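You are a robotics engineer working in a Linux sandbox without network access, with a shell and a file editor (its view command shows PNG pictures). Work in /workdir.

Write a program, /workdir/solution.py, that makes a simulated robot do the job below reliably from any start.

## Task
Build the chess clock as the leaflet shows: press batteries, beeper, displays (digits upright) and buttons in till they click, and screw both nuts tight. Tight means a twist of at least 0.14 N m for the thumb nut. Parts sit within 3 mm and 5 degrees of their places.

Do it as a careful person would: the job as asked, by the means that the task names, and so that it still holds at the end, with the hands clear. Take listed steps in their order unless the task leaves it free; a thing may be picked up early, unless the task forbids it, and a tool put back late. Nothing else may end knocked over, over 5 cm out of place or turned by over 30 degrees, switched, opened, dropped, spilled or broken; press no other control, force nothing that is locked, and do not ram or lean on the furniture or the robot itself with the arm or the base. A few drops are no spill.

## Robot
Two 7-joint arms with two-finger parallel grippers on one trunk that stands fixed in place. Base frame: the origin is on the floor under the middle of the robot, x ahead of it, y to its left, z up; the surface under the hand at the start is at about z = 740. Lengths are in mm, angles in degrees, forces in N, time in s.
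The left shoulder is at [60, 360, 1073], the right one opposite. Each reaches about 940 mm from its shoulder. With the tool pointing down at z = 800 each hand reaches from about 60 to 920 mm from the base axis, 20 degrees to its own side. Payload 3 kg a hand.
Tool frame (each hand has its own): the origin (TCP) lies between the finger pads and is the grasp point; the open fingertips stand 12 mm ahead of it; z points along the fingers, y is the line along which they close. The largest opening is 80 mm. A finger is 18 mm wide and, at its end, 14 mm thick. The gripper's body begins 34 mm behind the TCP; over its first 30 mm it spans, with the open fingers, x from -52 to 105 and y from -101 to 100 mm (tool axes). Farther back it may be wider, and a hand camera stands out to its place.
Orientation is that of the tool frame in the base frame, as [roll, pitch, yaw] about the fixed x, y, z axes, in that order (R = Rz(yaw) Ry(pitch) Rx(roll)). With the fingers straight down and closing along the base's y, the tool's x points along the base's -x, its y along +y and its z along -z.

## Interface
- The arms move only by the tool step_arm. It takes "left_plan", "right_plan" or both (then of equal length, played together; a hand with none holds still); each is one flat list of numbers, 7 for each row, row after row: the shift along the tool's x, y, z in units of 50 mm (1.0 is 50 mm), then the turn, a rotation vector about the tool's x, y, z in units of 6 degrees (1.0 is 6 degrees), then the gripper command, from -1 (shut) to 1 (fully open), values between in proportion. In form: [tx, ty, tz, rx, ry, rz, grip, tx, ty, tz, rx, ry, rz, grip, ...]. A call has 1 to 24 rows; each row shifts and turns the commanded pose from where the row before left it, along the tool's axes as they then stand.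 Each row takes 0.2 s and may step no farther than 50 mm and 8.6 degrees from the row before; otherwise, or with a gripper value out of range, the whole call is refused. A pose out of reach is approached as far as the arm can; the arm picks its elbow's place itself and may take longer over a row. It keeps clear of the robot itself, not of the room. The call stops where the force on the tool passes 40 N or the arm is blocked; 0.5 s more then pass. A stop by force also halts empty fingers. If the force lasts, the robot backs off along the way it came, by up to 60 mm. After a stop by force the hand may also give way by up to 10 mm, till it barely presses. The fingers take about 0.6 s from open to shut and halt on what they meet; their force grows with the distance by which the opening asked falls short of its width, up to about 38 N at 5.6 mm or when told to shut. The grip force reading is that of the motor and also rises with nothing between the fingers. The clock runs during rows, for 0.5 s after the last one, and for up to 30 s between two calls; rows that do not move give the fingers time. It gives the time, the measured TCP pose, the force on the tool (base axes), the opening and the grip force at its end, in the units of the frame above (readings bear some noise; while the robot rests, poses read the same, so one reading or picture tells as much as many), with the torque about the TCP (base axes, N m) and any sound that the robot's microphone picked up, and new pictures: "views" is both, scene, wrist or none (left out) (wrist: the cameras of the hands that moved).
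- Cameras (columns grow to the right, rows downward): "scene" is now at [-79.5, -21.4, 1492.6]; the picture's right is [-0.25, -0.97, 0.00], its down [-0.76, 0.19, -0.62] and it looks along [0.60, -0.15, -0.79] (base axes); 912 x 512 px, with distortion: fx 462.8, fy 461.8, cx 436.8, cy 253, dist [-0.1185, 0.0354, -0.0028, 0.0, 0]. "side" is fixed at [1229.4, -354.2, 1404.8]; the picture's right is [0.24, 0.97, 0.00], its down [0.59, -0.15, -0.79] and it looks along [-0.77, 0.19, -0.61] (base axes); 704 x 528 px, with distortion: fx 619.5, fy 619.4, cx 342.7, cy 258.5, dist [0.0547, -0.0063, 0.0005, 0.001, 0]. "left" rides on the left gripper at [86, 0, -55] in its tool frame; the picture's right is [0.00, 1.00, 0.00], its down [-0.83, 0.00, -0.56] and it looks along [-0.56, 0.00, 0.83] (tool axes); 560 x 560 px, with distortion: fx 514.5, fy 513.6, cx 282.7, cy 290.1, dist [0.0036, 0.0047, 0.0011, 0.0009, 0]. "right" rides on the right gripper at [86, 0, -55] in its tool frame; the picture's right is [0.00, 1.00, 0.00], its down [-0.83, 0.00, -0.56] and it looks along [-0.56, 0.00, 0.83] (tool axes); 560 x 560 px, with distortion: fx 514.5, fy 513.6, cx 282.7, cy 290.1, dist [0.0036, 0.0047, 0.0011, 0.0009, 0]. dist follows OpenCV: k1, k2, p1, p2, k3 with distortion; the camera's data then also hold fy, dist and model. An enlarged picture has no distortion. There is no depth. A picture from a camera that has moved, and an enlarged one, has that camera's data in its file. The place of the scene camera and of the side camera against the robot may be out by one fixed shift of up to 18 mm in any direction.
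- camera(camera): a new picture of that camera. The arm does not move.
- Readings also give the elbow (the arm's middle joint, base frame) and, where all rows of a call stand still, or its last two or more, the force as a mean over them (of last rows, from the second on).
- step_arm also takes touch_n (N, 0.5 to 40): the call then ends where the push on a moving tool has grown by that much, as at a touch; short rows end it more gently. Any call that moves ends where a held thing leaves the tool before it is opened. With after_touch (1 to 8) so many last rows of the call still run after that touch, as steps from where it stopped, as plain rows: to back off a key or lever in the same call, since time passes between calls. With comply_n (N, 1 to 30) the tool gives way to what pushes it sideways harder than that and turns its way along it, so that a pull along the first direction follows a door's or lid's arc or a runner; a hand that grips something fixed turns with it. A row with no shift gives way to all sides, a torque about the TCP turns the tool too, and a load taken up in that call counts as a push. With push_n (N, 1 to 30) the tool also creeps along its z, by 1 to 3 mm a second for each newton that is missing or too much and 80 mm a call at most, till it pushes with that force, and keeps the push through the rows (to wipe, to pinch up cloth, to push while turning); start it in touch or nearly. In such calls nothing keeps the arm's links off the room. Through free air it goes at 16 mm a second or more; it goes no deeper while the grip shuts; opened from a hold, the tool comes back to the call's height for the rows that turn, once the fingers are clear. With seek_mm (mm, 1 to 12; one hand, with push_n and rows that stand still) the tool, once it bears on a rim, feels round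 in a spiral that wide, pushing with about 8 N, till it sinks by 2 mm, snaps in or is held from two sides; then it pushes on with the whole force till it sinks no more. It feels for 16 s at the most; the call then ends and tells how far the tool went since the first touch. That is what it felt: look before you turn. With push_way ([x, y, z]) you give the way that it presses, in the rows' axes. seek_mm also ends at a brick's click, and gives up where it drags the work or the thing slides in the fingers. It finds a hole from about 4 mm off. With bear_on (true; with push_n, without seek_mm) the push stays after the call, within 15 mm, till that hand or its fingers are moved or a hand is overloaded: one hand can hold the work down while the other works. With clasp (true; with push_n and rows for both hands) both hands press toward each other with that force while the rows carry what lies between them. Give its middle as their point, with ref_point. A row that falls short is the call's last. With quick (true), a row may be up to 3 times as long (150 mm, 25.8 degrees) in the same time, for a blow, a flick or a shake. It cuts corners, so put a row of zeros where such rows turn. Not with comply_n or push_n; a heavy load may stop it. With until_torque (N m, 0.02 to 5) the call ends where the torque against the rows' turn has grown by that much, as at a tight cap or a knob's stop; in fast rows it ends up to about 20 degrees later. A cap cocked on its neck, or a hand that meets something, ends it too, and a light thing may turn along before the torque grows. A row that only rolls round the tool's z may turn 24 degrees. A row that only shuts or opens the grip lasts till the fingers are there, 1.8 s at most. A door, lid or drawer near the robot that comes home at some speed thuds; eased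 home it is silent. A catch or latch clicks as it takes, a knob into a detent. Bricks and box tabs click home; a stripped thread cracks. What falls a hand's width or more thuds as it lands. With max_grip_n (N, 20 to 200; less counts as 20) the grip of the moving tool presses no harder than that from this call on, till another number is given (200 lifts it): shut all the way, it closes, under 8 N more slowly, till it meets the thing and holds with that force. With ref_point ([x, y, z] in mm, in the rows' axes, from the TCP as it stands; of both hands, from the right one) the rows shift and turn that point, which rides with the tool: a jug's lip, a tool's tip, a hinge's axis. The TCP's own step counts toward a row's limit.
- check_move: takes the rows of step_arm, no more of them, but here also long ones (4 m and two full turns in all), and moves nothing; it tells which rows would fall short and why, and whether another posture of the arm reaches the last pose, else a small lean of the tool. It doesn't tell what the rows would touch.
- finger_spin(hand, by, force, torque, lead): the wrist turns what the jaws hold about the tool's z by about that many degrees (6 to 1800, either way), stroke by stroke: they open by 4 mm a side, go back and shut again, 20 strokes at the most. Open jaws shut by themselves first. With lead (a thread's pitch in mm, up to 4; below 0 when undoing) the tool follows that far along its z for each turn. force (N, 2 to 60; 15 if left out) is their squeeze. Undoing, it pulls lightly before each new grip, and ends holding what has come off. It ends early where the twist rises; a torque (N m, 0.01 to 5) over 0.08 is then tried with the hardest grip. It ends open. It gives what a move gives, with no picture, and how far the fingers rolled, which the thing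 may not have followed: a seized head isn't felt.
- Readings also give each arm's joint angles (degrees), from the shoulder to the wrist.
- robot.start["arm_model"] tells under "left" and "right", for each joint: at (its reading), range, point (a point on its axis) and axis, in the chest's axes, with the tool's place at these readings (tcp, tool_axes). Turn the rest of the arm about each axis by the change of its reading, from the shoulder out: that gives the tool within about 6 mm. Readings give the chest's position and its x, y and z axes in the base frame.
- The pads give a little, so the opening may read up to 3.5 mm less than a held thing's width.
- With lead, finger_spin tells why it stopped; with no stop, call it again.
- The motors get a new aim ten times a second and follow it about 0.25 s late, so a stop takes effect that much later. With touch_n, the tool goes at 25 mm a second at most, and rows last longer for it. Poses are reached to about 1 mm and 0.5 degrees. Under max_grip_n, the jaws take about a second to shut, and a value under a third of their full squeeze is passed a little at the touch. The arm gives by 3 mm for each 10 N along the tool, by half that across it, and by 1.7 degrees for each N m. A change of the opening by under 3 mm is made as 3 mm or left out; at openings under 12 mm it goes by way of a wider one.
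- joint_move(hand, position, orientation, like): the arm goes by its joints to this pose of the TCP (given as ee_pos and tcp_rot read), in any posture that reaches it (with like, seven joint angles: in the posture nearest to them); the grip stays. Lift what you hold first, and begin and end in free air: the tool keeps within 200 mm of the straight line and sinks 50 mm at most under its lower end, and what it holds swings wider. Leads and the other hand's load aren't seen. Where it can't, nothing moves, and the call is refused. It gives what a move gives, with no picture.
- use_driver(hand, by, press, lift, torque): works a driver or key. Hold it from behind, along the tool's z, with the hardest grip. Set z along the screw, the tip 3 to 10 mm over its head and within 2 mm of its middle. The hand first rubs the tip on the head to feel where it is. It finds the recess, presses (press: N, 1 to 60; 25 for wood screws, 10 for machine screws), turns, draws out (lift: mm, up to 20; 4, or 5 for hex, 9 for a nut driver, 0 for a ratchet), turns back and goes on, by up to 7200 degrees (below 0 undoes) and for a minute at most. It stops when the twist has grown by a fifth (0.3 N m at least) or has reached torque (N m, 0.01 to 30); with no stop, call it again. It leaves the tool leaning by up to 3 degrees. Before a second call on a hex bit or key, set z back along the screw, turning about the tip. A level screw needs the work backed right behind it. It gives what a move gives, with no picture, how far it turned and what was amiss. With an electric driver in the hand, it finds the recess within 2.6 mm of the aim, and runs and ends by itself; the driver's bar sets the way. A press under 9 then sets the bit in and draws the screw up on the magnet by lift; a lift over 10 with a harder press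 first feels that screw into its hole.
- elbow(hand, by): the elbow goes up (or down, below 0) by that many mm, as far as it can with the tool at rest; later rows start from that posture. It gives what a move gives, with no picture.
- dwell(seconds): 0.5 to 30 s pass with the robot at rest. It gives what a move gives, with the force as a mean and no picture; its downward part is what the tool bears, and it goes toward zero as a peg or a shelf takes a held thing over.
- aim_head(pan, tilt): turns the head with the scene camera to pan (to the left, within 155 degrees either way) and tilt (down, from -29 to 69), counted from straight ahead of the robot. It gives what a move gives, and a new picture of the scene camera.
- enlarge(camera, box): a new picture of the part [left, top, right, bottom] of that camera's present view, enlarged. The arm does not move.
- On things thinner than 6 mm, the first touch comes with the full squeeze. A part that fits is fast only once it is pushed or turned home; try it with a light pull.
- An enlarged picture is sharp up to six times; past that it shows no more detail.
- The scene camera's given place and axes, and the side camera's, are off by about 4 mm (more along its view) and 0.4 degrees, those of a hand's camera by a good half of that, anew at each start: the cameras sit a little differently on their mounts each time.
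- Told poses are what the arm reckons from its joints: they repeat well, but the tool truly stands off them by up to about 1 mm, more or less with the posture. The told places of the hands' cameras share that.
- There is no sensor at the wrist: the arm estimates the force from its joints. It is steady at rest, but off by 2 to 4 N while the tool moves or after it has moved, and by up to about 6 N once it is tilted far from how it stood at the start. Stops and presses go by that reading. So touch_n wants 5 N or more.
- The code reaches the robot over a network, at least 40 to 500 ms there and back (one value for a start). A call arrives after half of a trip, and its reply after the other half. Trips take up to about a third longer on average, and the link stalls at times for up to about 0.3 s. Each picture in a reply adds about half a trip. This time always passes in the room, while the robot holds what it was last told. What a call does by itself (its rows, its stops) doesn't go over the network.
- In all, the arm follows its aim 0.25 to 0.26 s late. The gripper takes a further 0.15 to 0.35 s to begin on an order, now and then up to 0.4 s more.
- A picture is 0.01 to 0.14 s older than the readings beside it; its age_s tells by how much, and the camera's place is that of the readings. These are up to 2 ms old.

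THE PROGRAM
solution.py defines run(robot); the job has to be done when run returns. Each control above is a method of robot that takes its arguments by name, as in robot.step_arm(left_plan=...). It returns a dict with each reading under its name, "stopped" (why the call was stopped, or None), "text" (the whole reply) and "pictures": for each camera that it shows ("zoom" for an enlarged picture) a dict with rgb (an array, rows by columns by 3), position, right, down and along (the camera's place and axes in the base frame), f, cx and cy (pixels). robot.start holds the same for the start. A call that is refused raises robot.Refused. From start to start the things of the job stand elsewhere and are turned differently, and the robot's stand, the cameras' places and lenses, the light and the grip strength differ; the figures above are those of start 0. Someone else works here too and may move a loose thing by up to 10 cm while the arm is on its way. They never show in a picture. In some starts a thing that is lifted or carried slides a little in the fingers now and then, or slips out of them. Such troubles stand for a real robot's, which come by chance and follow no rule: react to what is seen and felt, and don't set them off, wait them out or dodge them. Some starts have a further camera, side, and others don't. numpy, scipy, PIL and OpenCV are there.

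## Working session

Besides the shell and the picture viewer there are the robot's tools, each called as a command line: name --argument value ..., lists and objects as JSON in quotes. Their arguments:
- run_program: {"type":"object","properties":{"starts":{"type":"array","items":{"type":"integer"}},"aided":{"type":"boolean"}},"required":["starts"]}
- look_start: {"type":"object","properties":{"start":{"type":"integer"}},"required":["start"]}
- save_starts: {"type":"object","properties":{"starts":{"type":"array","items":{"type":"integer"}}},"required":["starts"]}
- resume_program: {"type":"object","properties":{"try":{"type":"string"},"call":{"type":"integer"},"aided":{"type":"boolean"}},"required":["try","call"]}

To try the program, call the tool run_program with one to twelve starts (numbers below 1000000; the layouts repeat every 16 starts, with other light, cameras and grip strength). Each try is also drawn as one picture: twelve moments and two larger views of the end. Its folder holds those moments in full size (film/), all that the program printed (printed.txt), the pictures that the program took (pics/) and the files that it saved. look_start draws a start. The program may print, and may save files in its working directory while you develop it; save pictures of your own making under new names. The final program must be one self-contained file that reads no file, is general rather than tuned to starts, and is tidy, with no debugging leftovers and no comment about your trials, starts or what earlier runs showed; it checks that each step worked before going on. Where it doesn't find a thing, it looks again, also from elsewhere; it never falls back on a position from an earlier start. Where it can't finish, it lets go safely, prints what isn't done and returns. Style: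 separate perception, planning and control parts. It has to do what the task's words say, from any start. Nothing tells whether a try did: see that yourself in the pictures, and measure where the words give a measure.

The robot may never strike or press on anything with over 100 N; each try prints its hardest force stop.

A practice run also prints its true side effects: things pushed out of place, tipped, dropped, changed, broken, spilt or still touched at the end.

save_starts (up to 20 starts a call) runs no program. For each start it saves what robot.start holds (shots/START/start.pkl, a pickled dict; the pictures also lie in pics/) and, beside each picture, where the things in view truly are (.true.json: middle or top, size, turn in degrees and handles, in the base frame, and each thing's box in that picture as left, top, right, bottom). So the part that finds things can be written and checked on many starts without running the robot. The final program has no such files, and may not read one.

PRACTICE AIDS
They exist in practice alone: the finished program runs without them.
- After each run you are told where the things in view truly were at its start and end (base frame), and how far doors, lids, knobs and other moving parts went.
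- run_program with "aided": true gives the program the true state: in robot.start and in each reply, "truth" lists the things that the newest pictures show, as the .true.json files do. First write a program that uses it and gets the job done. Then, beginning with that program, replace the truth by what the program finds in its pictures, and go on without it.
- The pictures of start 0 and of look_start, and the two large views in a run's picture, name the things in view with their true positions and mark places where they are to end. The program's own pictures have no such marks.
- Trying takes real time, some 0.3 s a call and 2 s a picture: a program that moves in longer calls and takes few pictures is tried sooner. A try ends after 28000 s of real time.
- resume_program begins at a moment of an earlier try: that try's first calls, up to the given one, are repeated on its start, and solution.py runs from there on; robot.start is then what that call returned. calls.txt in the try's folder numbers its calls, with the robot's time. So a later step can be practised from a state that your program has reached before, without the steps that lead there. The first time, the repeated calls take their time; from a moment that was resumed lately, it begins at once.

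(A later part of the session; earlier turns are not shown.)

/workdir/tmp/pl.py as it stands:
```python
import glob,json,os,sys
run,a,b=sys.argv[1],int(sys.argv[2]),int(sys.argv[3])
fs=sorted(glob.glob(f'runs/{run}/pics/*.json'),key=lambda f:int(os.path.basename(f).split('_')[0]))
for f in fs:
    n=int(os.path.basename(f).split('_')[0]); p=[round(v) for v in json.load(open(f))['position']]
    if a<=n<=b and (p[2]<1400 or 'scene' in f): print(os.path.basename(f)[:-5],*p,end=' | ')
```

run_program --starts '[2044,2045,2046,2047,2048,2049,2050,2051,2068,2069,2070,2073]'

```text
start 2044: the program ran to its end; ended at 2178 s after 1000 calls; force stops 0; side effects: none; picture: runs/069_start2044/film.png
truly, at the start (base frame, mm): clock case middle [656.0, 73.0, 764.0], turned 1.0 degrees; circuit board middle [759.0, 212.0, 759.0], turned -141.0 degrees; rocker bar middle [622.0, -180.0, 760.0], turned -90.0 degrees; clock cover middle [774.0, -167.0, 754.0], turned -172.0 degrees; white plunger middle [734.0, -281.0, 758.0], turned 66.0 degrees; black plunger middle [552.0, -52.0, 758.0], turned -75.0 degrees; battery middle [494.0, 320.0, 747.0], turned 157.0 degrees; battery middle [697.0, -47.0, 747.0], turned -12.0 degrees; beeper middle [515.0, 97.0, 747.0], turned -55.0 degrees; clock display middle [502.0, 183.0, 747.0], turned 122.0 degrees; clock display middle [645.0, 402.0, 747.0], turned -94.0 degrees; push button middle [814.0, 73.0, 746.0], turned 152.0 degrees; push button middle [763.0, -25.0, 746.0], turned 102.0 degrees; push button middle [532.0, -175.0, 754.0], turned -97.0 degrees; push button middle [633.0, -466.0, 746.0], turned -150.0 degrees; thumb nut middle [526.0, -434.0, 747.0], turned 122.0 degrees
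truly, at the end (base frame, mm): clock case middle [657.0, 70.0, 764.0], turned 2.0 degrees; circuit board middle [658.0, 56.0, 770.0], turned 2.0 degrees; rocker bar middle [656.0, 103.0, 770.0], turned 2.0 degrees; clock cover middle [657.0, 70.0, 780.0], turned 2.0 degrees; white plunger middle [607.0, 103.0, 794.0], turned 113.0 degrees; black plunger middle [707.0, 105.0, 793.0], turned -58.0 degrees; battery middle [697.0, 57.0, 755.0], turned -178.0 degrees; battery middle [617.0, 54.0, 755.0], turned -178.0 degrees; beeper middle [657.0, 56.0, 753.0], turned 17.0 degrees; clock display middle [699.0, 69.0, 773.0], turned 2.0 degrees; clock display middle [615.0, 67.0, 773.0], turned 2.0 degrees; push button middle [697.0, 39.0, 777.0], turned 121.0 degrees; push button middle [619.0, 37.0, 777.0], turned -86.0 degrees; push button middle [645.0, 38.0, 777.0], turned -42.0 degrees; push button middle [671.0, 39.0, 777.0], turned -133.0 degrees; thumb nut middle [731.0, 40.0, 788.0], turned 118.0 degrees
Setback: the left arm was stopped: stopped in row 10 (left hand): the held thing left the tool; the commanded pose is now the measured one.
Setback: the left arm was stopped: stopped in row 17 (left hand): the held thing left the tool; the commanded pose is now the measured one.
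Setback: the fingers closed to 0.0 mm on the display.
Setback: the left arm was stopped: stopped in row 5 (left hand): the held thing left the tool; the commanded pose is now the measured one.
Setback: the left arm was stopped: stopped in row 18 (left hand): the held thing left the tool; the commanded pose is now the measured one.
Setback: the left arm was stopped: stopped in row 7 (left hand): the held thing left the tool; the commanded pose is now the measured one.
Setback: the right arm was stopped: stopped in row 3 (right hand): the held thing left the tool; the commanded pose is now the measured one.
The chess clock is built.

start 2045: the program ran to its end; ended at 1868 s after 942 calls; force stops 0; side effects: none; picture: runs/069_start2045/film.png
truly, at the start (base frame, mm): clock case middle [633.0, 39.0, 764.0], turned -91.0 degrees; circuit board middle [671.0, 227.0, 762.0], turned 85.0 degrees; rocker bar middle [566.0, -158.0, 760.0], turned -88.0 degrees; clock cover middle [704.0, -198.0, 754.0], turned -97.0 degrees; white plunger middle [787.0, -369.0, 758.0], turned 93.0 degrees; black plunger middle [560.0, -394.0, 758.0], turned 17.0 degrees; battery middle [516.0, 447.0, 747.0], turned 17.0 degrees; battery middle [491.0, 196.0, 755.0], turned 162.0 degrees; beeper middle [434.0, 228.0, 747.0], turned 69.0 degrees; clock display middle [521.0, 64.0, 747.0], turned 103.0 degrees; clock display middle [460.0, 106.0, 747.0], turned -90.0 degrees; push button middle [754.0, 78.0, 746.0], turned -82.0 degrees; push button middle [468.0, 17.0, 746.0], turned -54.0 degrees; push button middle [591.0, -249.0, 754.0], turned -102.0 degrees; push button middle [528.0, -124.0, 754.0], turned -60.0 degrees; thumb nut middle [425.0,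 -372.0, 747.0], turned -2.0 degrees
truly, at the end (base frame, mm): clock case middle [634.0, 38.0, 764.0], turned -91.0 degrees; circuit board middle [620.0, 38.0, 770.0], turned -91.0 degrees; rocker bar middle [667.0, 37.0, 770.0], turned -91.0 degrees; clock cover middle [634.0, 38.0, 780.0], turned -91.0 degrees; white plunger middle [670.0, 87.0, 794.0], turned 138.0 degrees; black plunger middle [668.0, -12.0, 793.0], turned 46.0 degrees; battery middle [619.0, -2.0, 755.0], turned 89.0 degrees; battery middle [621.0, 78.0, 755.0], turned 89.0 degrees; beeper middle [620.0, 38.0, 753.0], turned 53.0 degrees; clock display middle [631.0, -5.0, 773.0], turned -91.0 degrees; clock display middle [633.0, 79.0, 773.0], turned -91.0 degrees; push button middle [602.0, 25.0, 777.0], turned -32.0 degrees; push button middle [603.0, 77.0, 777.0], turned 1.0 degrees; push button middle [601.0, -1.0, 777.0], turned 10.0 degrees; push button middle [602.0, 51.0, 777.0], turned 70.0 degrees; thumb nut middle [601.0, -35.0, 788.0], turned 3.0 degrees
Setback: the fingers closed to 0.0 mm on the battery.
The chess clock is built.

start 2046: the program ran to its end; ended at 1665 s after 792 calls; force stops 0; side effects: none; picture: runs/069_start2046/film.png
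truly, at the start (base frame, mm): clock case middle [635.0, 66.0, 764.0], turned 11.0 degrees; circuit board middle [777.0, 283.0, 752.0], turned -90.0 degrees; rocker bar middle [622.0, -180.0, 760.0], turned -90.0 degrees; clock cover middle [850.0, -320.0, 754.0], turned -26.0 degrees; white plunger middle [522.0, -186.0, 766.0], turned -169.0 degrees; black plunger middle [523.0, -350.0, 766.0], turned 7.0 degrees; battery middle [497.0, 176.0, 747.0], turned -136.0 degrees; battery middle [609.0, 396.0, 755.0], turned 170.0 degrees; beeper middle [563.0, -51.0, 747.0], turned -42.0 degrees; clock display middle [498.0, 258.0, 747.0], turned -130.0 degrees; clock display middle [600.0, 222.0, 755.0], turned -6.0 degrees; push button middle [783.0, -87.0, 746.0], turned 10.0 degrees; push button middle [513.0, -17.0, 746.0], turned -111.0 degrees; push button middle [517.0, -64.0, 746.0], turned 178.0 degrees; push button middle [537.0, -112.0, 754.0], turned -69.0 degrees; thumb nut middle [775.0, -196.0, 747.0], turned -120.0 degrees
truly, at the end (base frame, mm): clock case middle [635.0, 64.0, 764.0], turned 9.0 degrees; circuit board middle [637.0, 50.0, 770.0], turned 9.0 degrees; rocker bar middle [630.0, 97.0, 770.0], turned -171.0 degrees; clock cover middle [636.0, 64.0, 780.0], turned 9.0 degrees; white plunger middle [582.0, 91.0, 794.0], turned -145.0 degrees; black plunger middle [680.0, 106.0, 793.0], turned 46.0 degrees; battery middle [598.0, 44.0, 755.0], turned 9.0 degrees; battery middle [677.0, 56.0, 755.0], turned 9.0 degrees; beeper middle [637.0, 50.0, 753.0], turned -93.0 degrees; clock display middle [594.0, 55.0, 773.0], turned 9.0 degrees; clock display middle [677.0, 68.0, 773.0], turned 9.0 degrees; push button middle [627.0, 30.0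, 777.0], turned -37.0 degrees; push button middle [601.0, 26.0, 777.0], turned 98.0 degrees; push button middle [653.0, 34.0, 777.0], turned 56.0 degrees; push button middle [678.0, 38.0, 777.0], turned 56.0 degrees; thumb nut middle [568.0, 22.0, 788.0], turned -158.0 degrees
The chess clock is built.

start 2047: the program ran to its end; ended at 1845 s after 859 calls; force stops 0; side effects: none; picture: runs/069_start2047/film.png
truly, at the start (base frame, mm): clock case middle [671.0, 12.0, 764.0], turned -178.0 degrees; circuit board middle [719.0, 171.0, 759.0], turned -59.0 degrees; rocker bar middle [586.0, -163.0, 760.0], turned -91.0 degrees; clock cover middle [724.0, -242.0, 754.0], turned -90.0 degrees; white plunger middle [458.0, -210.0, 758.0], turned 103.0 degrees; black plunger middle [563.0, -431.0, 758.0], turned -92.0 degrees; battery middle [454.0, 116.0, 747.0], turned -116.0 degrees; battery middle [526.0, 38.0, 747.0], turned -136.0 degrees; beeper middle [559.0, 329.0, 755.0], turned 164.0 degrees; clock display middle [522.0, 249.0, 755.0], turned -91.0 degrees; clock display middle [581.0, 414.0, 747.0], turned -19.0 degrees; push button middle [462.0, 242.0, 746.0], turned -125.0 degrees; push button middle [553.0, -111.0, 754.0], turned -19.0 degrees; push button middle [736.0, -399.0, 746.0], turned -2.0 degrees; push button middle [450.0, -36.0, 746.0], turned 74.0 degrees; thumb nut middle [662.0, -119.0, 747.0], turned 177.0 degrees
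truly, at the end (base frame, mm): clock case middle [671.0, 13.0, 764.0], turned -177.0 degrees; circuit board middle [670.0, 27.0, 770.0], turned -177.0 degrees; rocker bar middle [672.0, -20.0, 770.0], turned -177.0 degrees; clock cover middle [671.0, 14.0, 780.0], turned -177.0 degrees; white plunger middle [722.0, -18.0, 794.0], turned 121.0 degrees; black plunger middle [623.0, -22.0, 793.0], turned -44.0 degrees; battery middle [630.0, 25.0, 755.0], turned 2.0 degrees; battery middle [710.0, 29.0, 755.0], turned 3.0 degrees; beeper middle [670.0, 27.0, 753.0], turned -164.0 degrees; clock display middle [629.0, 13.0, 773.0], turned -177.0 degrees; clock display middle [713.0, 17.0, 773.0], turned -177.0 degrees; push button middle [656.0, 44.0, 777.0], turned 48.0 degrees; push button middle [630.0, 43.0, 777.0], turned 28.0 degrees; push button middle [708.0, 47.0, 777.0], turned -84.0 degrees; push button middle [682.0, 46.0, 777.0], turned 143.0 degrees; thumb nut middle [596.0, 41.0, 788.0], turned 100.0 degrees
The chess clock is built.

start 2048: the program ran to its end; ended at 1737 s after 815 calls; force stops 0; side effects: none; picture: runs/069_start2048/film.png
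truly, at the start (base frame, mm): clock case middle [690.0, -85.0, 764.0], turned 90.0 degrees; circuit board middle [441.0, 133.0, 755.0], turned 103.0 degrees; rocker bar middle [522.0, -280.0, 760.0], turned -90.0 degrees; clock cover middle [676.0, -288.0, 754.0], turned -74.0 degrees; white plunger middle [454.0, -529.0, 758.0], turned -108.0 degrees; black plunger middle [568.0, -211.0, 758.0], turned 171.0 degrees; battery middle [553.0, -32.0, 747.0], turned 137.0 degrees; battery middle [554.0, -147.0, 747.0], turned -3.0 degrees; beeper middle [495.0, -6.0, 747.0], turned 149.0 degrees; clock display middle [470.0, 251.0, 757.0], turned 166.0 degrees; clock display middle [586.0, 266.0, 758.0], turned 41.0 degrees; push button middle [511.0, -112.0, 746.0], turned -17.0 degrees; push button middle [397.0, -384.0, 746.0], turned -87.0 degrees; push button middle [443.0, -345.0, 754.0], turned -89.0 degrees; push button middle [613.0, -414.0, 746.0], turned 67.0 degrees; thumb nut middle [419.0, -121.0, 747.0], turned 83.0 degrees
truly, at the end (base frame, mm): clock case middle [694.0, -84.0, 764.0], turned 90.0 degrees; circuit board middle [709.0, -84.0, 770.0], turned 90.0 degrees; rocker bar middle [661.0, -84.0, 770.0], turned -90.0 degrees; clock cover middle [695.0, -83.0, 780.0], turned 90.0 degrees; white plunger middle [661.0, -133.0, 794.0], turned -48.0 degrees; black plunger middle [662.0, -33.0, 793.0], turned -174.0 degrees; battery middle [708.0, -124.0, 755.0], turned 90.0 degrees; battery middle [708.0, -44.0, 755.0], turned 90.0 degrees; beeper middle [708.0, -84.0, 753.0], turned 148.0 degrees; clock display middle [696.0, -126.0, 773.0], turned 90.0 degrees; clock display middle [697.0, -42.0, 773.0], turned 90.0 degrees; push button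 middle [727.0, -123.0, 777.0], turned 1.0 degrees; push button middle [727.0, -45.0, 777.0], turned 76.0 degrees; push button middle [727.0, -71.0, 777.0], turned -44.0 degrees; push button middle [727.0, -97.0, 777.0], turned -120.0 degrees; thumb nut middle [727.0, -11.0, 788.0], turned 43.0 degrees
The chess clock is built.

start 2049: the program ran to its end; ended at 1594 s after 871 calls; force stops 0; side effects: none; picture: runs/069_start2049/film.png
truly, at the start (base frame, mm): clock case middle [532.0, -36.0, 764.0], turned -176.0 degrees; circuit board middle [637.0, 248.0, 764.0], turned -94.0 degrees; rocker bar middle [522.0, -230.0, 760.0], turned -90.0 degrees; clock cover middle [725.0, -368.0, 754.0], turned -12.0 degrees; white plunger middle [598.0, -189.0, 758.0], turned -109.0 degrees; black plunger middle [429.0, -455.0, 758.0], turned -79.0 degrees; battery middle [601.0, 67.0, 747.0], turned 17.0 degrees; battery middle [406.0, -5.0, 747.0], turned 121.0 degrees; beeper middle [574.0, 185.0, 755.0], turned -108.0 degrees; clock display middle [531.0, 265.0, 760.0], turned -55.0 degrees; clock display middle [667.0, -79.0, 747.0], turned -112.0 degrees; push button middle [532.0, -459.0, 746.0], turned -120.0 degrees; push button middle [526.0, 64.0, 746.0], turned -156.0 degrees; push button middle [485.0, -456.0, 746.0], turned 55.0 degrees; push button middle [408.0, -505.0, 746.0], turned 171.0 degrees; thumb nut middle [604.0, -484.0, 747.0], turned -163.0 degrees
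truly, at the end (base frame, mm): clock case middle [531.0, -37.0, 764.0], turned -176.0 degrees; circuit board middle [530.0, -22.0, 770.0], turned -175.0 degrees; rocker bar middle [534.0, -70.0, 770.0], turned -176.0 degrees; clock cover middle [532.0, -36.0, 780.0], turned -176.0 degrees; white plunger middle [584.0, -65.0, 794.0], turned -87.0 degrees; black plunger middle [485.0, -73.0, 793.0], turned -30.0 degrees; battery middle [490.0, -26.0, 755.0], turned 5.0 degrees; battery middle [570.0, -20.0, 755.0], turned 4.0 degrees; beeper middle [530.0, -23.0, 753.0], turned 92.0 degrees; clock display middle [573.0, -31.0, 773.0], turned -175.0 degrees; clock display middle [489.0, -38.0, 773.0], turned -175.0 degrees; push button middle [568.0, -1.0, 777.0], turned -80.0 degrees; push button middle [516.0, -5.0, 777.0], turned 63.0 degrees; push button middle [542.0, -3.0, 777.0], turned -41.0 degrees; push button middle [490.0, -8.0, 777.0], turned 110.0 degrees; thumb nut middle [601.0, 1.0, 788.0], turned -167.0 degrees
Setback: the fingers closed to 0.0 mm on the button.
Setback: the right arm was stopped: stopped in row 6 (right hand): the held thing left the tool; the commanded pose is now the measured one.
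The chess clock is built.

start 2050: the program ran to its end; ended at 2258 s after 1054 calls; force stops 0; side effects: none; picture: runs/069_start2050/film.png
truly, at the start (base frame, mm): clock case middle [790.0, -53.0, 764.0], turned -90.0 degrees; circuit board middle [846.0, 225.0, 753.0], turned -174.0 degrees; rocker bar middle [672.0, -280.0, 760.0], turned -90.0 degrees; clock cover middle [838.0, -382.0, 754.0], turned 37.0 degrees; white plunger middle [604.0, -532.0, 758.0], turned -100.0 degrees; black plunger middle [836.0, -245.0, 758.0], turned -58.0 degrees; battery middle [677.0, 29.0, 747.0], turned -177.0 degrees; battery middle [562.0, 32.0, 747.0], turned 160.0 degrees; beeper middle [697.0, -18.0, 747.0], turned -23.0 degrees; clock display middle [583.0, -85.0, 747.0], turned 78.0 degrees; clock display middle [694.0, -152.0, 747.0], turned 40.0 degrees; push button middle [532.0, -428.0, 746.0], turned 120.0 degrees; push button middle [616.0, -161.0, 746.0], turned -18.0 degrees; push button middle [627.0, -238.0, 754.0], turned -147.0 degrees; push button middle [754.0, -220.0, 746.0], turned 133.0 degrees; thumb nut middle [645.0, -36.0, 747.0], turned 122.0 degrees
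truly, at the end (base frame, mm): clock case middle [594.0, -35.0, 764.0], turned -91.0 degrees; circuit board middle [579.0, -34.0, 770.0], turned -91.0 degrees; rocker bar middle [628.0, -35.0, 770.0], turned -91.0 degrees; clock cover middle [594.0, -34.0, 780.0], turned -91.0 degrees; white plunger middle [629.0, 17.0, 793.0], turned -40.0 degrees; black plunger middle [628.0, -84.0, 794.0], turned -28.0 degrees; battery middle [579.0, -74.0, 755.0], turned 89.0 degrees; battery middle [580.0, 6.0, 755.0], turned 89.0 degrees; beeper middle [580.0, -34.0, 753.0], turned -9.0 degrees; clock display middle [592.0, 8.0, 773.0], turned -90.0 degrees; clock display middle [591.0, -76.0, 773.0], turned -91.0 degrees; push button middle [561.0, -72.0, 777.0], turned 109.0 degrees; push button middle [561.0, -20.0, 777.0], turned -133.0 degrees; push button middle [561.0, -46.0, 777.0], turned -46.0 degrees; push button middle [562.0, 6.0, 777.0], turned -2.0 degrees; thumb nut middle [563.0, 39.0, 788.0], turned -113.0 degrees
Setback: the fingers closed to 0.0 mm on the display.
The chess clock is built.

start 2051: the program ran to its end; ended at 1697 s after 914 calls; force stops 0; side effects: none; picture: runs/069_start2051/film.png
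truly, at the start (base frame, mm): clock case middle [746.0, -32.0, 764.0], turned -89.0 degrees; circuit board middle [648.0, 426.0, 756.0], turned -82.0 degrees; rocker bar middle [622.0, -180.0, 760.0], turned -90.0 degrees; clock cover middle [752.0, -234.0, 754.0], turned 108.0 degrees; white plunger middle [476.0, -236.0, 758.0], turned 15.0 degrees; black plunger middle [648.0, -370.0, 766.0], turned -95.0 degrees; battery middle [563.0, 125.0, 747.0], turned -77.0 degrees; battery middle [667.0, 108.0, 747.0], turned -19.0 degrees; beeper middle [506.0, -59.0, 747.0], turned -112.0 degrees; clock display middle [509.0, 386.0, 755.0], turned -18.0 degrees; clock display middle [729.0, 222.0, 752.0], turned 147.0 degrees; push button middle [728.0, 112.0, 746.0], turned 170.0 degrees; push button middle [588.0, 20.0, 746.0], turned -116.0 degrees; push button middle [484.0, 75.0, 746.0], turned 125.0 degrees; push button middle [835.0, -85.0, 746.0], turned -35.0 degrees; thumb nut middle [586.0, -22.0, 747.0], turned 154.0 degrees
truly, at the end (base frame, mm): clock case middle [619.0, -15.0, 764.0], turned -180.0 degrees; circuit board middle [619.0, -1.0, 770.0], turned 180.0 degrees; rocker bar middle [619.0, -48.0, 770.0], turned 180.0 degrees; clock cover middle [618.0, -14.0, 780.0], turned 180.0 degrees; white plunger middle [668.0, -48.0, 794.0], turned 20.0 degrees; black plunger middle [568.0, -48.0, 793.0], turned -50.0 degrees; battery middle [659.0, -1.0, 755.0], turned 0.0 degrees; battery middle [579.0, -1.0, 755.0], turned 0.0 degrees; beeper middle [619.0, -1.0, 753.0], turned -142.0 degrees; clock display middle [577.0, -13.0, 773.0], turned 180.0 degrees; clock display middle [661.0, -13.0, 773.0], turned 180.0 degrees; push button middle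 [606.0, 17.0, 777.0], turned 48.0 degrees; push button middle [632.0, 17.0, 777.0], turned -63.0 degrees; push button middle [658.0, 17.0, 777.0], turned -91.0 degrees; push button middle [580.0, 17.0, 777.0], turned -156.0 degrees; thumb nut middle [546.0, 17.0, 788.0], turned -19.0 degrees
The chess clock is built.

start 2068: the program ran to its end; ended at 1931 s after 953 calls; force stops 0; side effects: none; picture: runs/069_start2068/film.png
truly, at the start (base frame, mm): clock case middle [610.0, -30.0, 764.0], turned -90.0 degrees; circuit board middle [599.0, 169.0, 763.0], turned -168.0 degrees; rocker bar middle [572.0, -230.0, 760.0], turned -90.0 degrees; clock cover middle [790.0, -337.0, 754.0], turned -30.0 degrees; white plunger middle [481.0, -50.0, 758.0], turned 117.0 degrees; black plunger middle [426.0, -258.0, 758.0], turned -174.0 degrees; battery middle [499.0, 58.0, 747.0], turned -48.0 degrees; battery middle [760.0, 169.0, 747.0], turned 135.0 degrees; beeper middle [516.0, -91.0, 747.0], turned 152.0 degrees; clock display middle [433.0, 202.0, 747.0], turned 110.0 degrees; clock display middle [698.0, 4.0, 747.0], turned 77.0 degrees; push button middle [760.0, -61.0, 746.0], turned -87.0 degrees; push button middle [541.0, -288.0, 754.0], turned -166.0 degrees; push button middle [548.0, -136.0, 746.0], turned -2.0 degrees; push button middle [690.0, -477.0, 746.0], turned -175.0 degrees; thumb nut middle [449.0, -437.0, 747.0], turned 173.0 degrees
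truly, at the end (base frame, mm): clock case middle [604.0, -30.0, 764.0], turned -88.0 degrees; circuit board middle [590.0, -30.0, 770.0], turned -88.0 degrees; rocker bar middle [638.0, -28.0, 770.0], turned -88.0 degrees; clock cover middle [604.0, -30.0, 780.0], turned -88.0 degrees; white plunger middle [637.0, 21.0, 794.0], turned 135.0 degrees; black plunger middle [641.0, -79.0, 793.0], turned -157.0 degrees; battery middle [591.0, -70.0, 755.0], turned -88.0 degrees; battery middle [588.0, 10.0, 755.0], turned 92.0 degrees; beeper middle [590.0, -30.0, 753.0], turned 108.0 degrees; clock display middle [604.0, -72.0, 773.0], turned -88.0 degrees; clock display middle [600.0, 12.0, 773.0], turned -88.0 degrees; push button middle [573.0, -70.0, 777.0], turned 96.0 degrees; push button middle [570.0, 8.0, 777.0], turned 2.0 degrees; push button middle [572.0, -44.0, 777.0], turned -77.0 degrees; push button middle [571.0, -18.0, 777.0], turned -134.0 degrees; thumb nut middle [575.0, -104.0, 788.0], turned 167.0 degrees
Setback: there is no room for the fingers round the button.
Setback: there is no room for the fingers round the button.
Setback: the fingers closed to 0.0 mm on the cover.
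The chess clock is built.

start 2069: the program ran to its end; ended at 1760 s after 787 calls; force stops 0; side effects: none; picture: runs/069_start2069/film.png
truly, at the start (base frame, mm): clock case middle [587.0, -93.0, 764.0], turned -87.0 degrees; circuit board middle [750.0, 259.0, 759.0], turned 14.0 degrees; rocker bar middle [572.0, -280.0, 760.0], turned -90.0 degrees; clock cover middle [726.0, -316.0, 754.0], turned -77.0 degrees; white plunger middle [601.0, -447.0, 766.0], turned -140.0 degrees; black plunger middle [651.0, -442.0, 758.0], turned 37.0 degrees; battery middle [465.0, 281.0, 747.0], turned 39.0 degrees; battery middle [554.0, 40.0, 747.0], turned 11.0 degrees; beeper middle [500.0, -156.0, 747.0], turned 67.0 degrees; clock display middle [510.0, 114.0, 751.0], turned -50.0 degrees; clock display middle [608.0, 121.0, 755.0], turned -19.0 degrees; push button middle [630.0, -331.0, 746.0], turned -166.0 degrees; push button middle [713.0, -53.0, 746.0], turned 108.0 degrees; push button middle [690.0, -147.0, 746.0], turned 5.0 degrees; push button middle [560.0, -534.0, 746.0], turned 48.0 degrees; thumb nut middle [444.0, -299.0, 747.0], turned 174.0 degrees
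truly, at the end (base frame, mm): clock case middle [582.0, -99.0, 764.0], turned -88.0 degrees; circuit board middle [569.0, -100.0, 770.0], turned -88.0 degrees; rocker bar middle [616.0, -99.0, 770.0], turned -88.0 degrees; clock cover middle [583.0, -100.0, 780.0], turned -89.0 degrees; white plunger middle [615.0, -49.0, 794.0], turned -94.0 degrees; black plunger middle [617.0, -149.0, 793.0], turned 23.0 degrees; battery middle [567.0, -60.0, 755.0], turned 91.0 degrees; battery middle [569.0, -140.0, 755.0], turned 91.0 degrees; beeper middle [568.0, -100.0, 753.0], turned 128.0 degrees; clock display middle [582.0, -141.0, 773.0], turned -88.0 degrees; clock display middle [580.0, -57.0, 773.0], turned -88.0 degrees; push button middle [551.0, -113.0, 777.0], turned -42.0 degrees; push button middle [550.0, -87.0, 777.0], turned -132.0 degrees; push button middle [550.0, -61.0, 777.0], turned 11.0 degrees; push button middle [552.0, -139.0, 777.0], turned -33.0 degrees; thumb nut middle [552.0, -173.0, 788.0], turned -156.0 degrees
The chess clock is built.

start 2070: the program ran to its end; ended at 1896 s after 854 calls; force stops 0; side effects: none; picture: runs/069_start2070/film.png
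truly, at the start (base frame, mm): clock case middle [518.0, -144.0, 764.0], turned -76.0 degrees; circuit board middle [703.0, -155.0, 747.0], turned 83.0 degrees; rocker bar middle [539.0, -336.0, 760.0], turned -89.0 degrees; clock cover middle [649.0, -347.0, 754.0], turned -89.0 degrees; white plunger middle [478.0, -449.0, 766.0], turned -143.0 degrees; black plunger middle [500.0, -619.0, 758.0], turned 124.0 degrees; battery middle [665.0, -16.0, 747.0], turned 89.0 degrees; battery middle [402.0, -111.0, 747.0], turned -24.0 degrees; beeper middle [475.0, 115.0, 755.0], turned -39.0 degrees; clock display middle [407.0, -36.0, 747.0], turned 72.0 degrees; clock display middle [650.0, 180.0, 755.0], turned 36.0 degrees; push button middle [740.0, -338.0, 746.0], turned 143.0 degrees; push button middle [625.0, -167.0, 746.0], turned 57.0 degrees; push button middle [415.0, -189.0, 746.0], turned 172.0 degrees; push button middle [639.0, -492.0, 746.0], turned 179.0 degrees; thumb nut middle [501.0, -350.0, 755.0], turned 68.0 degrees
truly, at the end (base frame, mm): clock case middle [515.0, -151.0, 764.0], turned -76.0 degrees; circuit board middle [501.0, -154.0, 770.0], turned -77.0 degrees; rocker bar middle [547.0, -142.0, 770.0], turned -76.0 degrees; clock cover middle [515.0, -150.0, 780.0], turned -76.0 degrees; white plunger middle [537.0, -94.0, 794.0], turned -99.0 degrees; black plunger middle [561.0, -191.0, 793.0], turned 167.0 degrees; battery middle [491.0, -115.0, 755.0], turned 104.0 degrees; battery middle [510.0, -193.0, 755.0], turned -76.0 degrees; beeper middle [501.0, -154.0, 753.0], turned -12.0 degrees; clock display middle [523.0, -192.0, 773.0], turned -77.0 degrees; clock display middle [503.0, -110.0, 773.0], turned -77.0 degrees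; push button middle [493.0, -196.0, 777.0], turned 40.0 degrees; push button middle [475.0, -120.0, 777.0], turned -170.0 degrees; push button middle [481.0, -145.0, 777.0], turned -122.0 degrees; push button middle [487.0, -170.0, 777.0], turned -32.0 degrees; thumb nut middle [466.0, -87.0, 788.0], turned 70.0 degrees
Setback: the fingers closed to 0.0 mm on the board.
The chess clock is built.

start 2073: the program ran to its end; ended at 2345 s after 979 calls; force stops 0; side effects: none; picture: runs/069_start2073/film.png
truly, at the start (base frame, mm): clock case middle [646.0, -56.0, 764.0], turned 89.0 degrees; circuit board middle [749.0, 127.0, 759.0], turned -23.0 degrees; rocker bar middle [642.0, -261.0, 760.0], turned -90.0 degrees; clock cover middle [750.0, -310.0, 754.0], turned -90.0 degrees; white plunger middle [569.0, -382.0, 766.0], turned -79.0 degrees; black plunger middle [615.0, -516.0, 758.0], turned 81.0 degrees; battery middle [496.0, 169.0, 747.0], turned 101.0 degrees; battery middle [755.0, -137.0, 747.0], turned 99.0 degrees; beeper middle [501.0, -44.0, 747.0], turned -109.0 degrees; clock display middle [519.0, 284.0, 747.0], turned -88.0 degrees; clock display middle [589.0, 140.0, 755.0], turned -18.0 degrees; push button middle [899.0, -318.0, 746.0], turned -73.0 degrees; push button middle [668.0, -511.0, 746.0], turned 61.0 degrees; push button middle [842.0, -156.0, 746.0], turned -16.0 degrees; push button middle [711.0, -184.0, 746.0], turned 79.0 degrees; thumb nut middle [516.0, -452.0, 750.0], turned 103.0 degrees
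truly, at the end (base frame, mm): clock case middle [653.0, -67.0, 764.0], turned 77.0 degrees; circuit board middle [667.0, -71.0, 770.0], turned 77.0 degrees; rocker bar middle [620.0, -60.0, 770.0], turned -103.0 degrees; clock cover middle [653.0, -67.0, 780.0], turned 77.0 degrees; white plunger middle [609.0, -108.0, 794.0], turned -48.0 degrees; black plunger middle [632.0, -10.0, 793.0], turned 128.0 degrees; battery middle [657.0, -110.0, 755.0], turned 77.0 degrees; battery middle [676.0, -32.0, 755.0], turned 77.0 degrees; beeper middle [666.0, -71.0, 753.0], turned -121.0 degrees; clock display middle [664.0, -27.0, 773.0], turned 77.0 degrees; clock display middle [646.0, -109.0, 773.0], turned 77.0 degrees; push button middle [693.0, -37.0, 777.0], turned 37.0 degrees; push button middle [675.0, -113.0, 777.0], turned -11.0 degrees; push button middle [687.0, -62.0, 777.0], turned -56.0 degrees; push button middle [681.0, -87.0, 777.0], turned -151.0 degrees; thumb nut middle [701.0, -4.0, 788.0], turned 163.0 degrees
Setback: the right arm was stopped: the grip shut on nothing.
The chess clock is built.
```

```bash
cd /workdir && cmp solution.py tmp/final_v15.py && echo same; head -c 1500 tmp/j58.py; echo ...; tail -25 tmp/j58.py; echo; cat tmp/nz.py; ls runs | tail -14
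```

```text
same
import numpy as np
N=['board','rocker','cover','white','black','bat','bat','beeper','disp','disp','btn','btn','btn','btn','nut']
T={'board':[(0,-14,770)],'rocker':[(0,34,770)],'cover':[(0,0,780)],'white':[(-50,34,793.5)],'black':[(50,34,793.5)],'bat':[(-40,-14,755),(40,-14,755)],'beeper':[(0,-14,753)],'disp':[(-42,-2,773),(42,-2,773)],'btn':[(x,-32,777) for x in(-39,-13,13,39)],'nut':[(-73,-32,788),(73,-32,788)]}
D="""2024 578 87 -88|564 87 770 -88|611 89 770 92|578 88 780 -88|610 140 793|614 40 794|565 47 755 -88|562 127 755 92|564 87 753|574 129 773 -88|578 45 773 -88|545 99 777|546 73 777|544 125 777|548 47 777|548 13 788
2025 650 -57 87|665 -59 770 87|617 -56 770 88|651 -57 780 87|615 -106 793|620 -6 794|662 -98 755 88|666 -18 755 88|664 -58 753|655 -16 773 87|651 -100 773 87|685 -20 777|681 -98 777|683 -46 777|682 -72 777|685 14 788
2026 660 -34 -92|646 -33 770 -92|694 -35 770 -92|660 -33 780 -92|697 16 793|693 -84 794|645 -73 755 -93|648 7 756 88|646 -33 753|659 8 773 -92|656 -76 773 -93|629 6 777|626 -71 777|627 -45 777|628 -20 777|625 -106 788
2027 554 -22 175|555 -9 770 175|551 -56 770 175|554 -23 780 175|602 -61 793|502 -52 794|515 -5 755 -5|595 -12 755 -5|555 -8 753|596 -24 773 175|512 -17 773 175|570 8 777|518 13 777|596 6 777|544 10 777|484 16 788
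2028 653 68 -2|652 54 770 -2|654 101 770 -2|653 68 780 -2|605 103 794|705 100 793|612 55 755 178|692 53 755 -2|652 54 753|695 65 773 -2|611 67 773 -2|691 35 777|613 37 777|639 36 777|665 35 777|725 34 788
2029 634 39 -9...
import numpy as np
N=['board','rocker','cover','white','black','bat','bat','beeper','disp','disp','btn','btn','btn','btn','nut']
T={'board':[(0,-14,770)],'rocker':[(0,34,770)],'cover':[(0,0,780)],'white':[(-50,34,793.5)],'black':[(50,34,793.5)],'bat':[(-40,-14,755),(40,-14,755)],'beeper':[(0,-14,753)],'disp':[(-42,-2,773),(42,-2,773)],'btn':[(x,-32,777) for x in(-39,-13,13,39)],'nut':[(-73,-32,788),(73,-32,788)]}
D="""2024 578 87 -88|564 87 770 -88|611 89 770 92|578 88 780 -88|610 140 793|614 40 794|565 47 755 -88|562 127 755 92|564 87 753|574 129 773 -88|578 45 773 -88|545 99 777|546 73 777|544 125 777|548 47 777|548 13 788
2025 650 -57 87|665 -59 770 87|617 -56 770 88|651 -57 780 87|615 -106 793|620 -6 794|662 -98 755 88|666 -18 755 88|664 -58 753|655 -16 773 87|651 -100 773 87|685 -20 777|681 -98 777|683 -46 777|682 -72 777|685 14 788
2026 660 -34 -92|646 -33 770 -92|694 -35 770 -92|660 -33 780 -92|697 16 793|693 -84 794|645 -73 755 -93|648 7 756 88|646 -33 753|659 8 773 -92|656 -76 773 -93|629 6 777|626 -71 777|627 -45 777|628 -20 777|625 -106 788
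2027 554 -22 175|555 -9 770 175|551 -56 770 175|554 -23 780 175|602 -61 793|502 -52 794|515 -5 755 -5|595 -12 755 -5|555 -8 753|596 -24 773 175|512 -17 773 175|570 8 777|518 13 777|596 6 777|544 10 777|484 16 788
2028 653 68 -2|652 54 770 -2|654 101 770 -2|653 68 780 -2|605 103 794|705 100 793|612 55 755 178|692 53 755 -2|652 54 753|695 65 773 -2|611 67 773 -2|691 35 777|613 37 777|639 36 777|665 35 777|725 34 788
2029 634 39 -91|621 39 770 -91|668 38 770 -91|635 39 780 -91|671 88 793|668 -11 793|621 79 755 -91|619 -1 755 -91|620 39 753|632 -4 773 -91|634 80 773 -91|603 26 777|604 78 777|602 0 777|603 52 777|601 -34 788
2030 633 61 11|636 47 770 11|627 94 770 -169|634 61 780 11|579 86 794|677 104 793|597 40 755 11|675 55 755 11|636 47 753|592 51 773 11|675 67 773 11|601 22 777|652 32 777|627 27 777|678 37 777|568 16 788
2031 671 16 -177|671 30 770 -177|673 -17 770 3|672 16 780 -177|723 -15 793|624 -21 794|630 28 755 2|710 32 755 3|670 30 753|629 16 773 -177|713 20 773 -177|631 46 777|657 48 777|709 50 777|683 49 777|596 44 788
2032 690 -92 86|705 -94 770 86|657 -90 770 -94|691 -93 780 86|654 -140 793|661 -41 794|701 -133 755 86|707 -54 755 85|704 -94 753|690 -135 773 86|696 -51 773 86|720 -134 777|726 -56 777|724 -82 777|722 -108 777|728 -22 788
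2033 532 -38 -176|532 -24 770 -176|534 -72 770 -176|532 -38 780 -176|584 -68 794|485 -76 793|491 -27 755 3|571 -21 755 4|531 -24 753|574 -33 773 -176|491 -39 773 -176|569 -3 777|491 -9 777|543 -5 777|517 -7 777|602 -1 788
2034 609 -36 -92|596 -36 770 -91|644 -37 770 -92|610 -37 780 -92|645 12 794|642 -88 793|596 4 755 -92|594 -76 755 -91|595 -36 753|609 5 773 -91|607 -79 773 -91|577 -75 777|578 -23 777|578 -49 777|579 3 777|579 38 788
2035 615 -8 -162|611 6 770 -161|626 -40 770 -162|616 -8 780 -162|674 -24 793|579 -55 794|649 18 755 -161|573 -8 755 -162|611 5 753|575 -19 773 -161|655 8 773 -161|593 19 777|618 27 777|643 35 777|569 11 777|674 45 788"""
for l in D.split('\n'):
    P=[[float(x) for x in s.split()] for s in l.split('|')]; st,cx,cy,a=P[0]; r=np.radians(a); R=np.array([[np.cos(r),np.sin(r)],[-np.sin(r),np.cos(r)]]); w=[]
    for n,p in zip(N,P[1:]):
        q=np.r_[R@(np.array(p[:2])-[cx,cy]),p[2]]; per={'bat':180,'rocker':180}.get(n,360)
        w.append((round(float(min(np.linalg.norm(q-t) for t in T[n])),1),abs((p[3]-a+per/2)%per-per/2) if len(p)>3 else 0,n))
    print(int(st),max(w),'worst turn',max(x[1] for x in w))

import sys,glob,json,cv2,numpy as np,os,re
g=globals()
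for f in sorted(glob.glob('/workdir/src/*.py')): exec(compile(open(f).read(),f,'exec'),g)
END={2024:(578,87,-88),2025:(650,-57,87),2026:(660,-34,-92),2027:(554,-22,175),2028:(653,68,-2),2029:(634,39,-91),2030:(633,61,11),2031:(671,16,-177),2032:(690,-92,86),2033:(532,-38,-176),2034:(609,-36,-92),2035:(615,-8,-162)}
W=World([])
for s in SLOTS[:-4]: W.seat(s,s.pose)
shape=W.clock.kind.shape
def one(st):
    x,y,a=END[st]; d=f'/workdir/runs/058_start{st}/pics/'
    F=sorted((f for f in glob.glob(d+'*.png') if 'scene' not in f and 'side' not in f),key=lambda f:int(os.path.basename(f).split('_')[0]))
    calls=[l.split() for l in open(d+'../calls.txt')]; res={0:[],1:[]}
    for f in F[-48:]:
        j=json.load(open(f[:-4]+'.json')); j['rgb']=cv2.imread(f)[...,::-1]
        if j['position'][2]>1300: continue
        v=View(j); P=flat_pose([x,y,740],a)
        if len(Edges(v,shape,P))<150: continue
        P=refine([v],shape,P,[3,3,2,.3,.3,1.5]); P=refine([v],shape,P,[1,1,1,.3,.3,.5])
        if edge_support([v],shape,P)<.45: continue
        for i,s in enumerate(SLOTS[-4:-2]):
            Q=P@s.pose
            if v.shows(Q(NUT.shape.points)).mean()<.9: continue
            u=v.screened([(shape,P)]); R=best_refined([u],NUT.shape,[Q.lifted(h) for h in (0,2.5,5)],[.15,.15,1.5,.2,.2,.2])
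            if edge_support([u],NUT.shape,R)>.5: res[i].append(round(R.offset_from(Q)[2],1))
    return st,res
import multiprocessing as mp
with mp.Pool(2) as p:
    for st,r in p.imap(one,[2024,2025,2032]): print(st,'left',np.array(r[0]).tolist(),'right',np.array(r[1]).tolist(),flush=True)
068_start2061
068_start2063
069_start2044
069_start2045
069_start2046
069_start2047
069_start2048
069_start2049
069_start2050
069_start2051
069_start2068
069_start2069
069_start2070
069_start2073
```

```bash
cd /workdir && python -c "
import cv2
print(cv2.imread('runs/069_start2073/film.png').shape)"; ls runs/069_start2073/film; python tmp/pl.py 069_start2073 860 1100; tail -130 runs/069_start2073/calls.txt | grep -v enlarge | tr '\n' ';'
```

```text
(1000, 1280, 3)
00_0s.png
01_91s.png
02_151s.png
03_212s.png
04_328s.png
05_506s.png
06_780s.png
07_1020s.png
08_1332s.png
09_1563s.png
10_1970s.png
11_2345s.png
866_right 766 -41 937 | 868_zoom 769 61 935 | 871_right 680 -75 906 | 881_zoom 597 14 907 | 890_right 679 -73 906 | 900_zoom 598 15 907 | 910_zoom 599 17 906 | 920_scene -72 -10 1500 | 935_zoom 720 80 906 | 944_zoom 719 81 906 | 954_zoom 719 81 905 | 967_zoom 508 -443 990 | 969_zoom 473 -408 990 | 971_zoom 543 -480 990 | 974_zoom 509 -443 907 | 983_zoom 529 -175 1000 | 984_zoom 529 -175 1000 | 986_zoom 589 -191 907 | 987_zoom 589 -191 907 | 1000_right 541 -180 952 | 1002_right 638 -204 950 | 1005_zoom 541 -559 983 | 1007_zoom 516 -516 984 | 1009_zoom 566 -603 983 | 1012_zoom 541 -559 899 | 1022_zoom 708 -118 998 | 1023_zoom 708 -118 998 | 1025_zoom 612 -95 907 | 1026_right 612 -95 908 | 1036_zoom 563 -83 953 | 1038_right 660 -106 951 | 850 1978.2 s step_arm;851 1980.0 s step_arm;852 1981.7 s step_arm;853 1983.0 s step_arm;854 2033.1 s finger_spin;855 2034.8 s step_arm;856 2036.5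 s dwell;857 2041.2 s step_arm;858 2042.3 s step_arm;859 2043.4 s aim_head;872 2058.4 s step_arm;873 2060.3 s step_arm;875 2062.0 s step_arm;876 2063.9 s step_arm;877 2065.8 s step_arm;878 2067.3 s step_arm;879 2142.9 s finger_spin;880 2144.6 s step_arm;881 2146.5 s step_arm;882 2147.5 s step_arm;884 2149.3 s step_arm;885 2151.2 s step_arm;886 2153.0 s step_arm;887 2154.2 s step_arm;888 2197.6 s finger_spin;889 2199.3 s step_arm;890 2202.0 s step_arm;891 2203.1 s step_arm;893 2204.9 s step_arm;894 2206.8 s step_arm;895 2208.7 s step_arm;896 2210.0 s step_arm;897 2211.3 s step_arm;898 2214.3 s step_arm;899 2215.6 s step_arm;900 2217.3 s step_arm;901 2221.9 s step_arm;902 2223.0 s step_arm;903 2226.1 s step_arm;904 2227.2 s step_arm;906 2229.9 s step_arm;908 2231.4 s step_arm;910 2233.7 s step_arm;911 2234.8 s step_arm;913 2236.9 s step_arm;914 2238.8 s step_arm;915 2240.5 s step_arm;916 2242.2 s step_arm;917 2243.5 s step_arm;918 2244.9 s step_arm;919 2249.7 s step_arm;920 2252.0 s step_arm;923 2254.5 s step_arm;926 2257.0 s step_arm;927 2259.2 s step_arm;928 2261.0 s step_arm;929 2263.0 s step_arm;930 2265.4 s step_arm;931 2270.1 s step_arm;932 2271.8 s step_arm;933 2273.5 s step_arm;934 2275.6 s step_arm;935 2276.6 s step_arm;936 2277.7 s step_arm;937 2277.9 s camera;938 2279.3 s step_arm;939 2279.5 s camera;940 2284.2 s step_arm;941 2285.5 s step_arm;943 2288.3 s step_arm;945 2289.9 s step_arm;947 2292.2 s step_arm;948 2293.2 s step_arm;950 2295.3 s step_arm;951 2297.2 s step_arm;952 2298.9 s step_arm;953 2300.6 s step_arm;954 2301.9 s step_arm;955 2303.3 s step_arm;956 2308.9 s step_arm;957 2310.8 s step_arm;958 2312.7 s step_arm;961 2315.3 s step_arm;963 2315.8 s camera;964 2317.4 s step_arm;965 2319.3 s step_arm;966 2321.0 s step_arm;967 2325.9 s step_arm;968 2327.2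 s step_arm;969 2328.9 s step_arm;970 2330.4 s step_arm;971 2331.5 s step_arm;972 2332.7 s step_arm;974 2334.3 s step_arm;975 2334.5 s camera;976 2340.1 s step_arm;977 2341.9 s step_arm;978 2343.7 s joint_move;979 2345.0 s step_arm;
```

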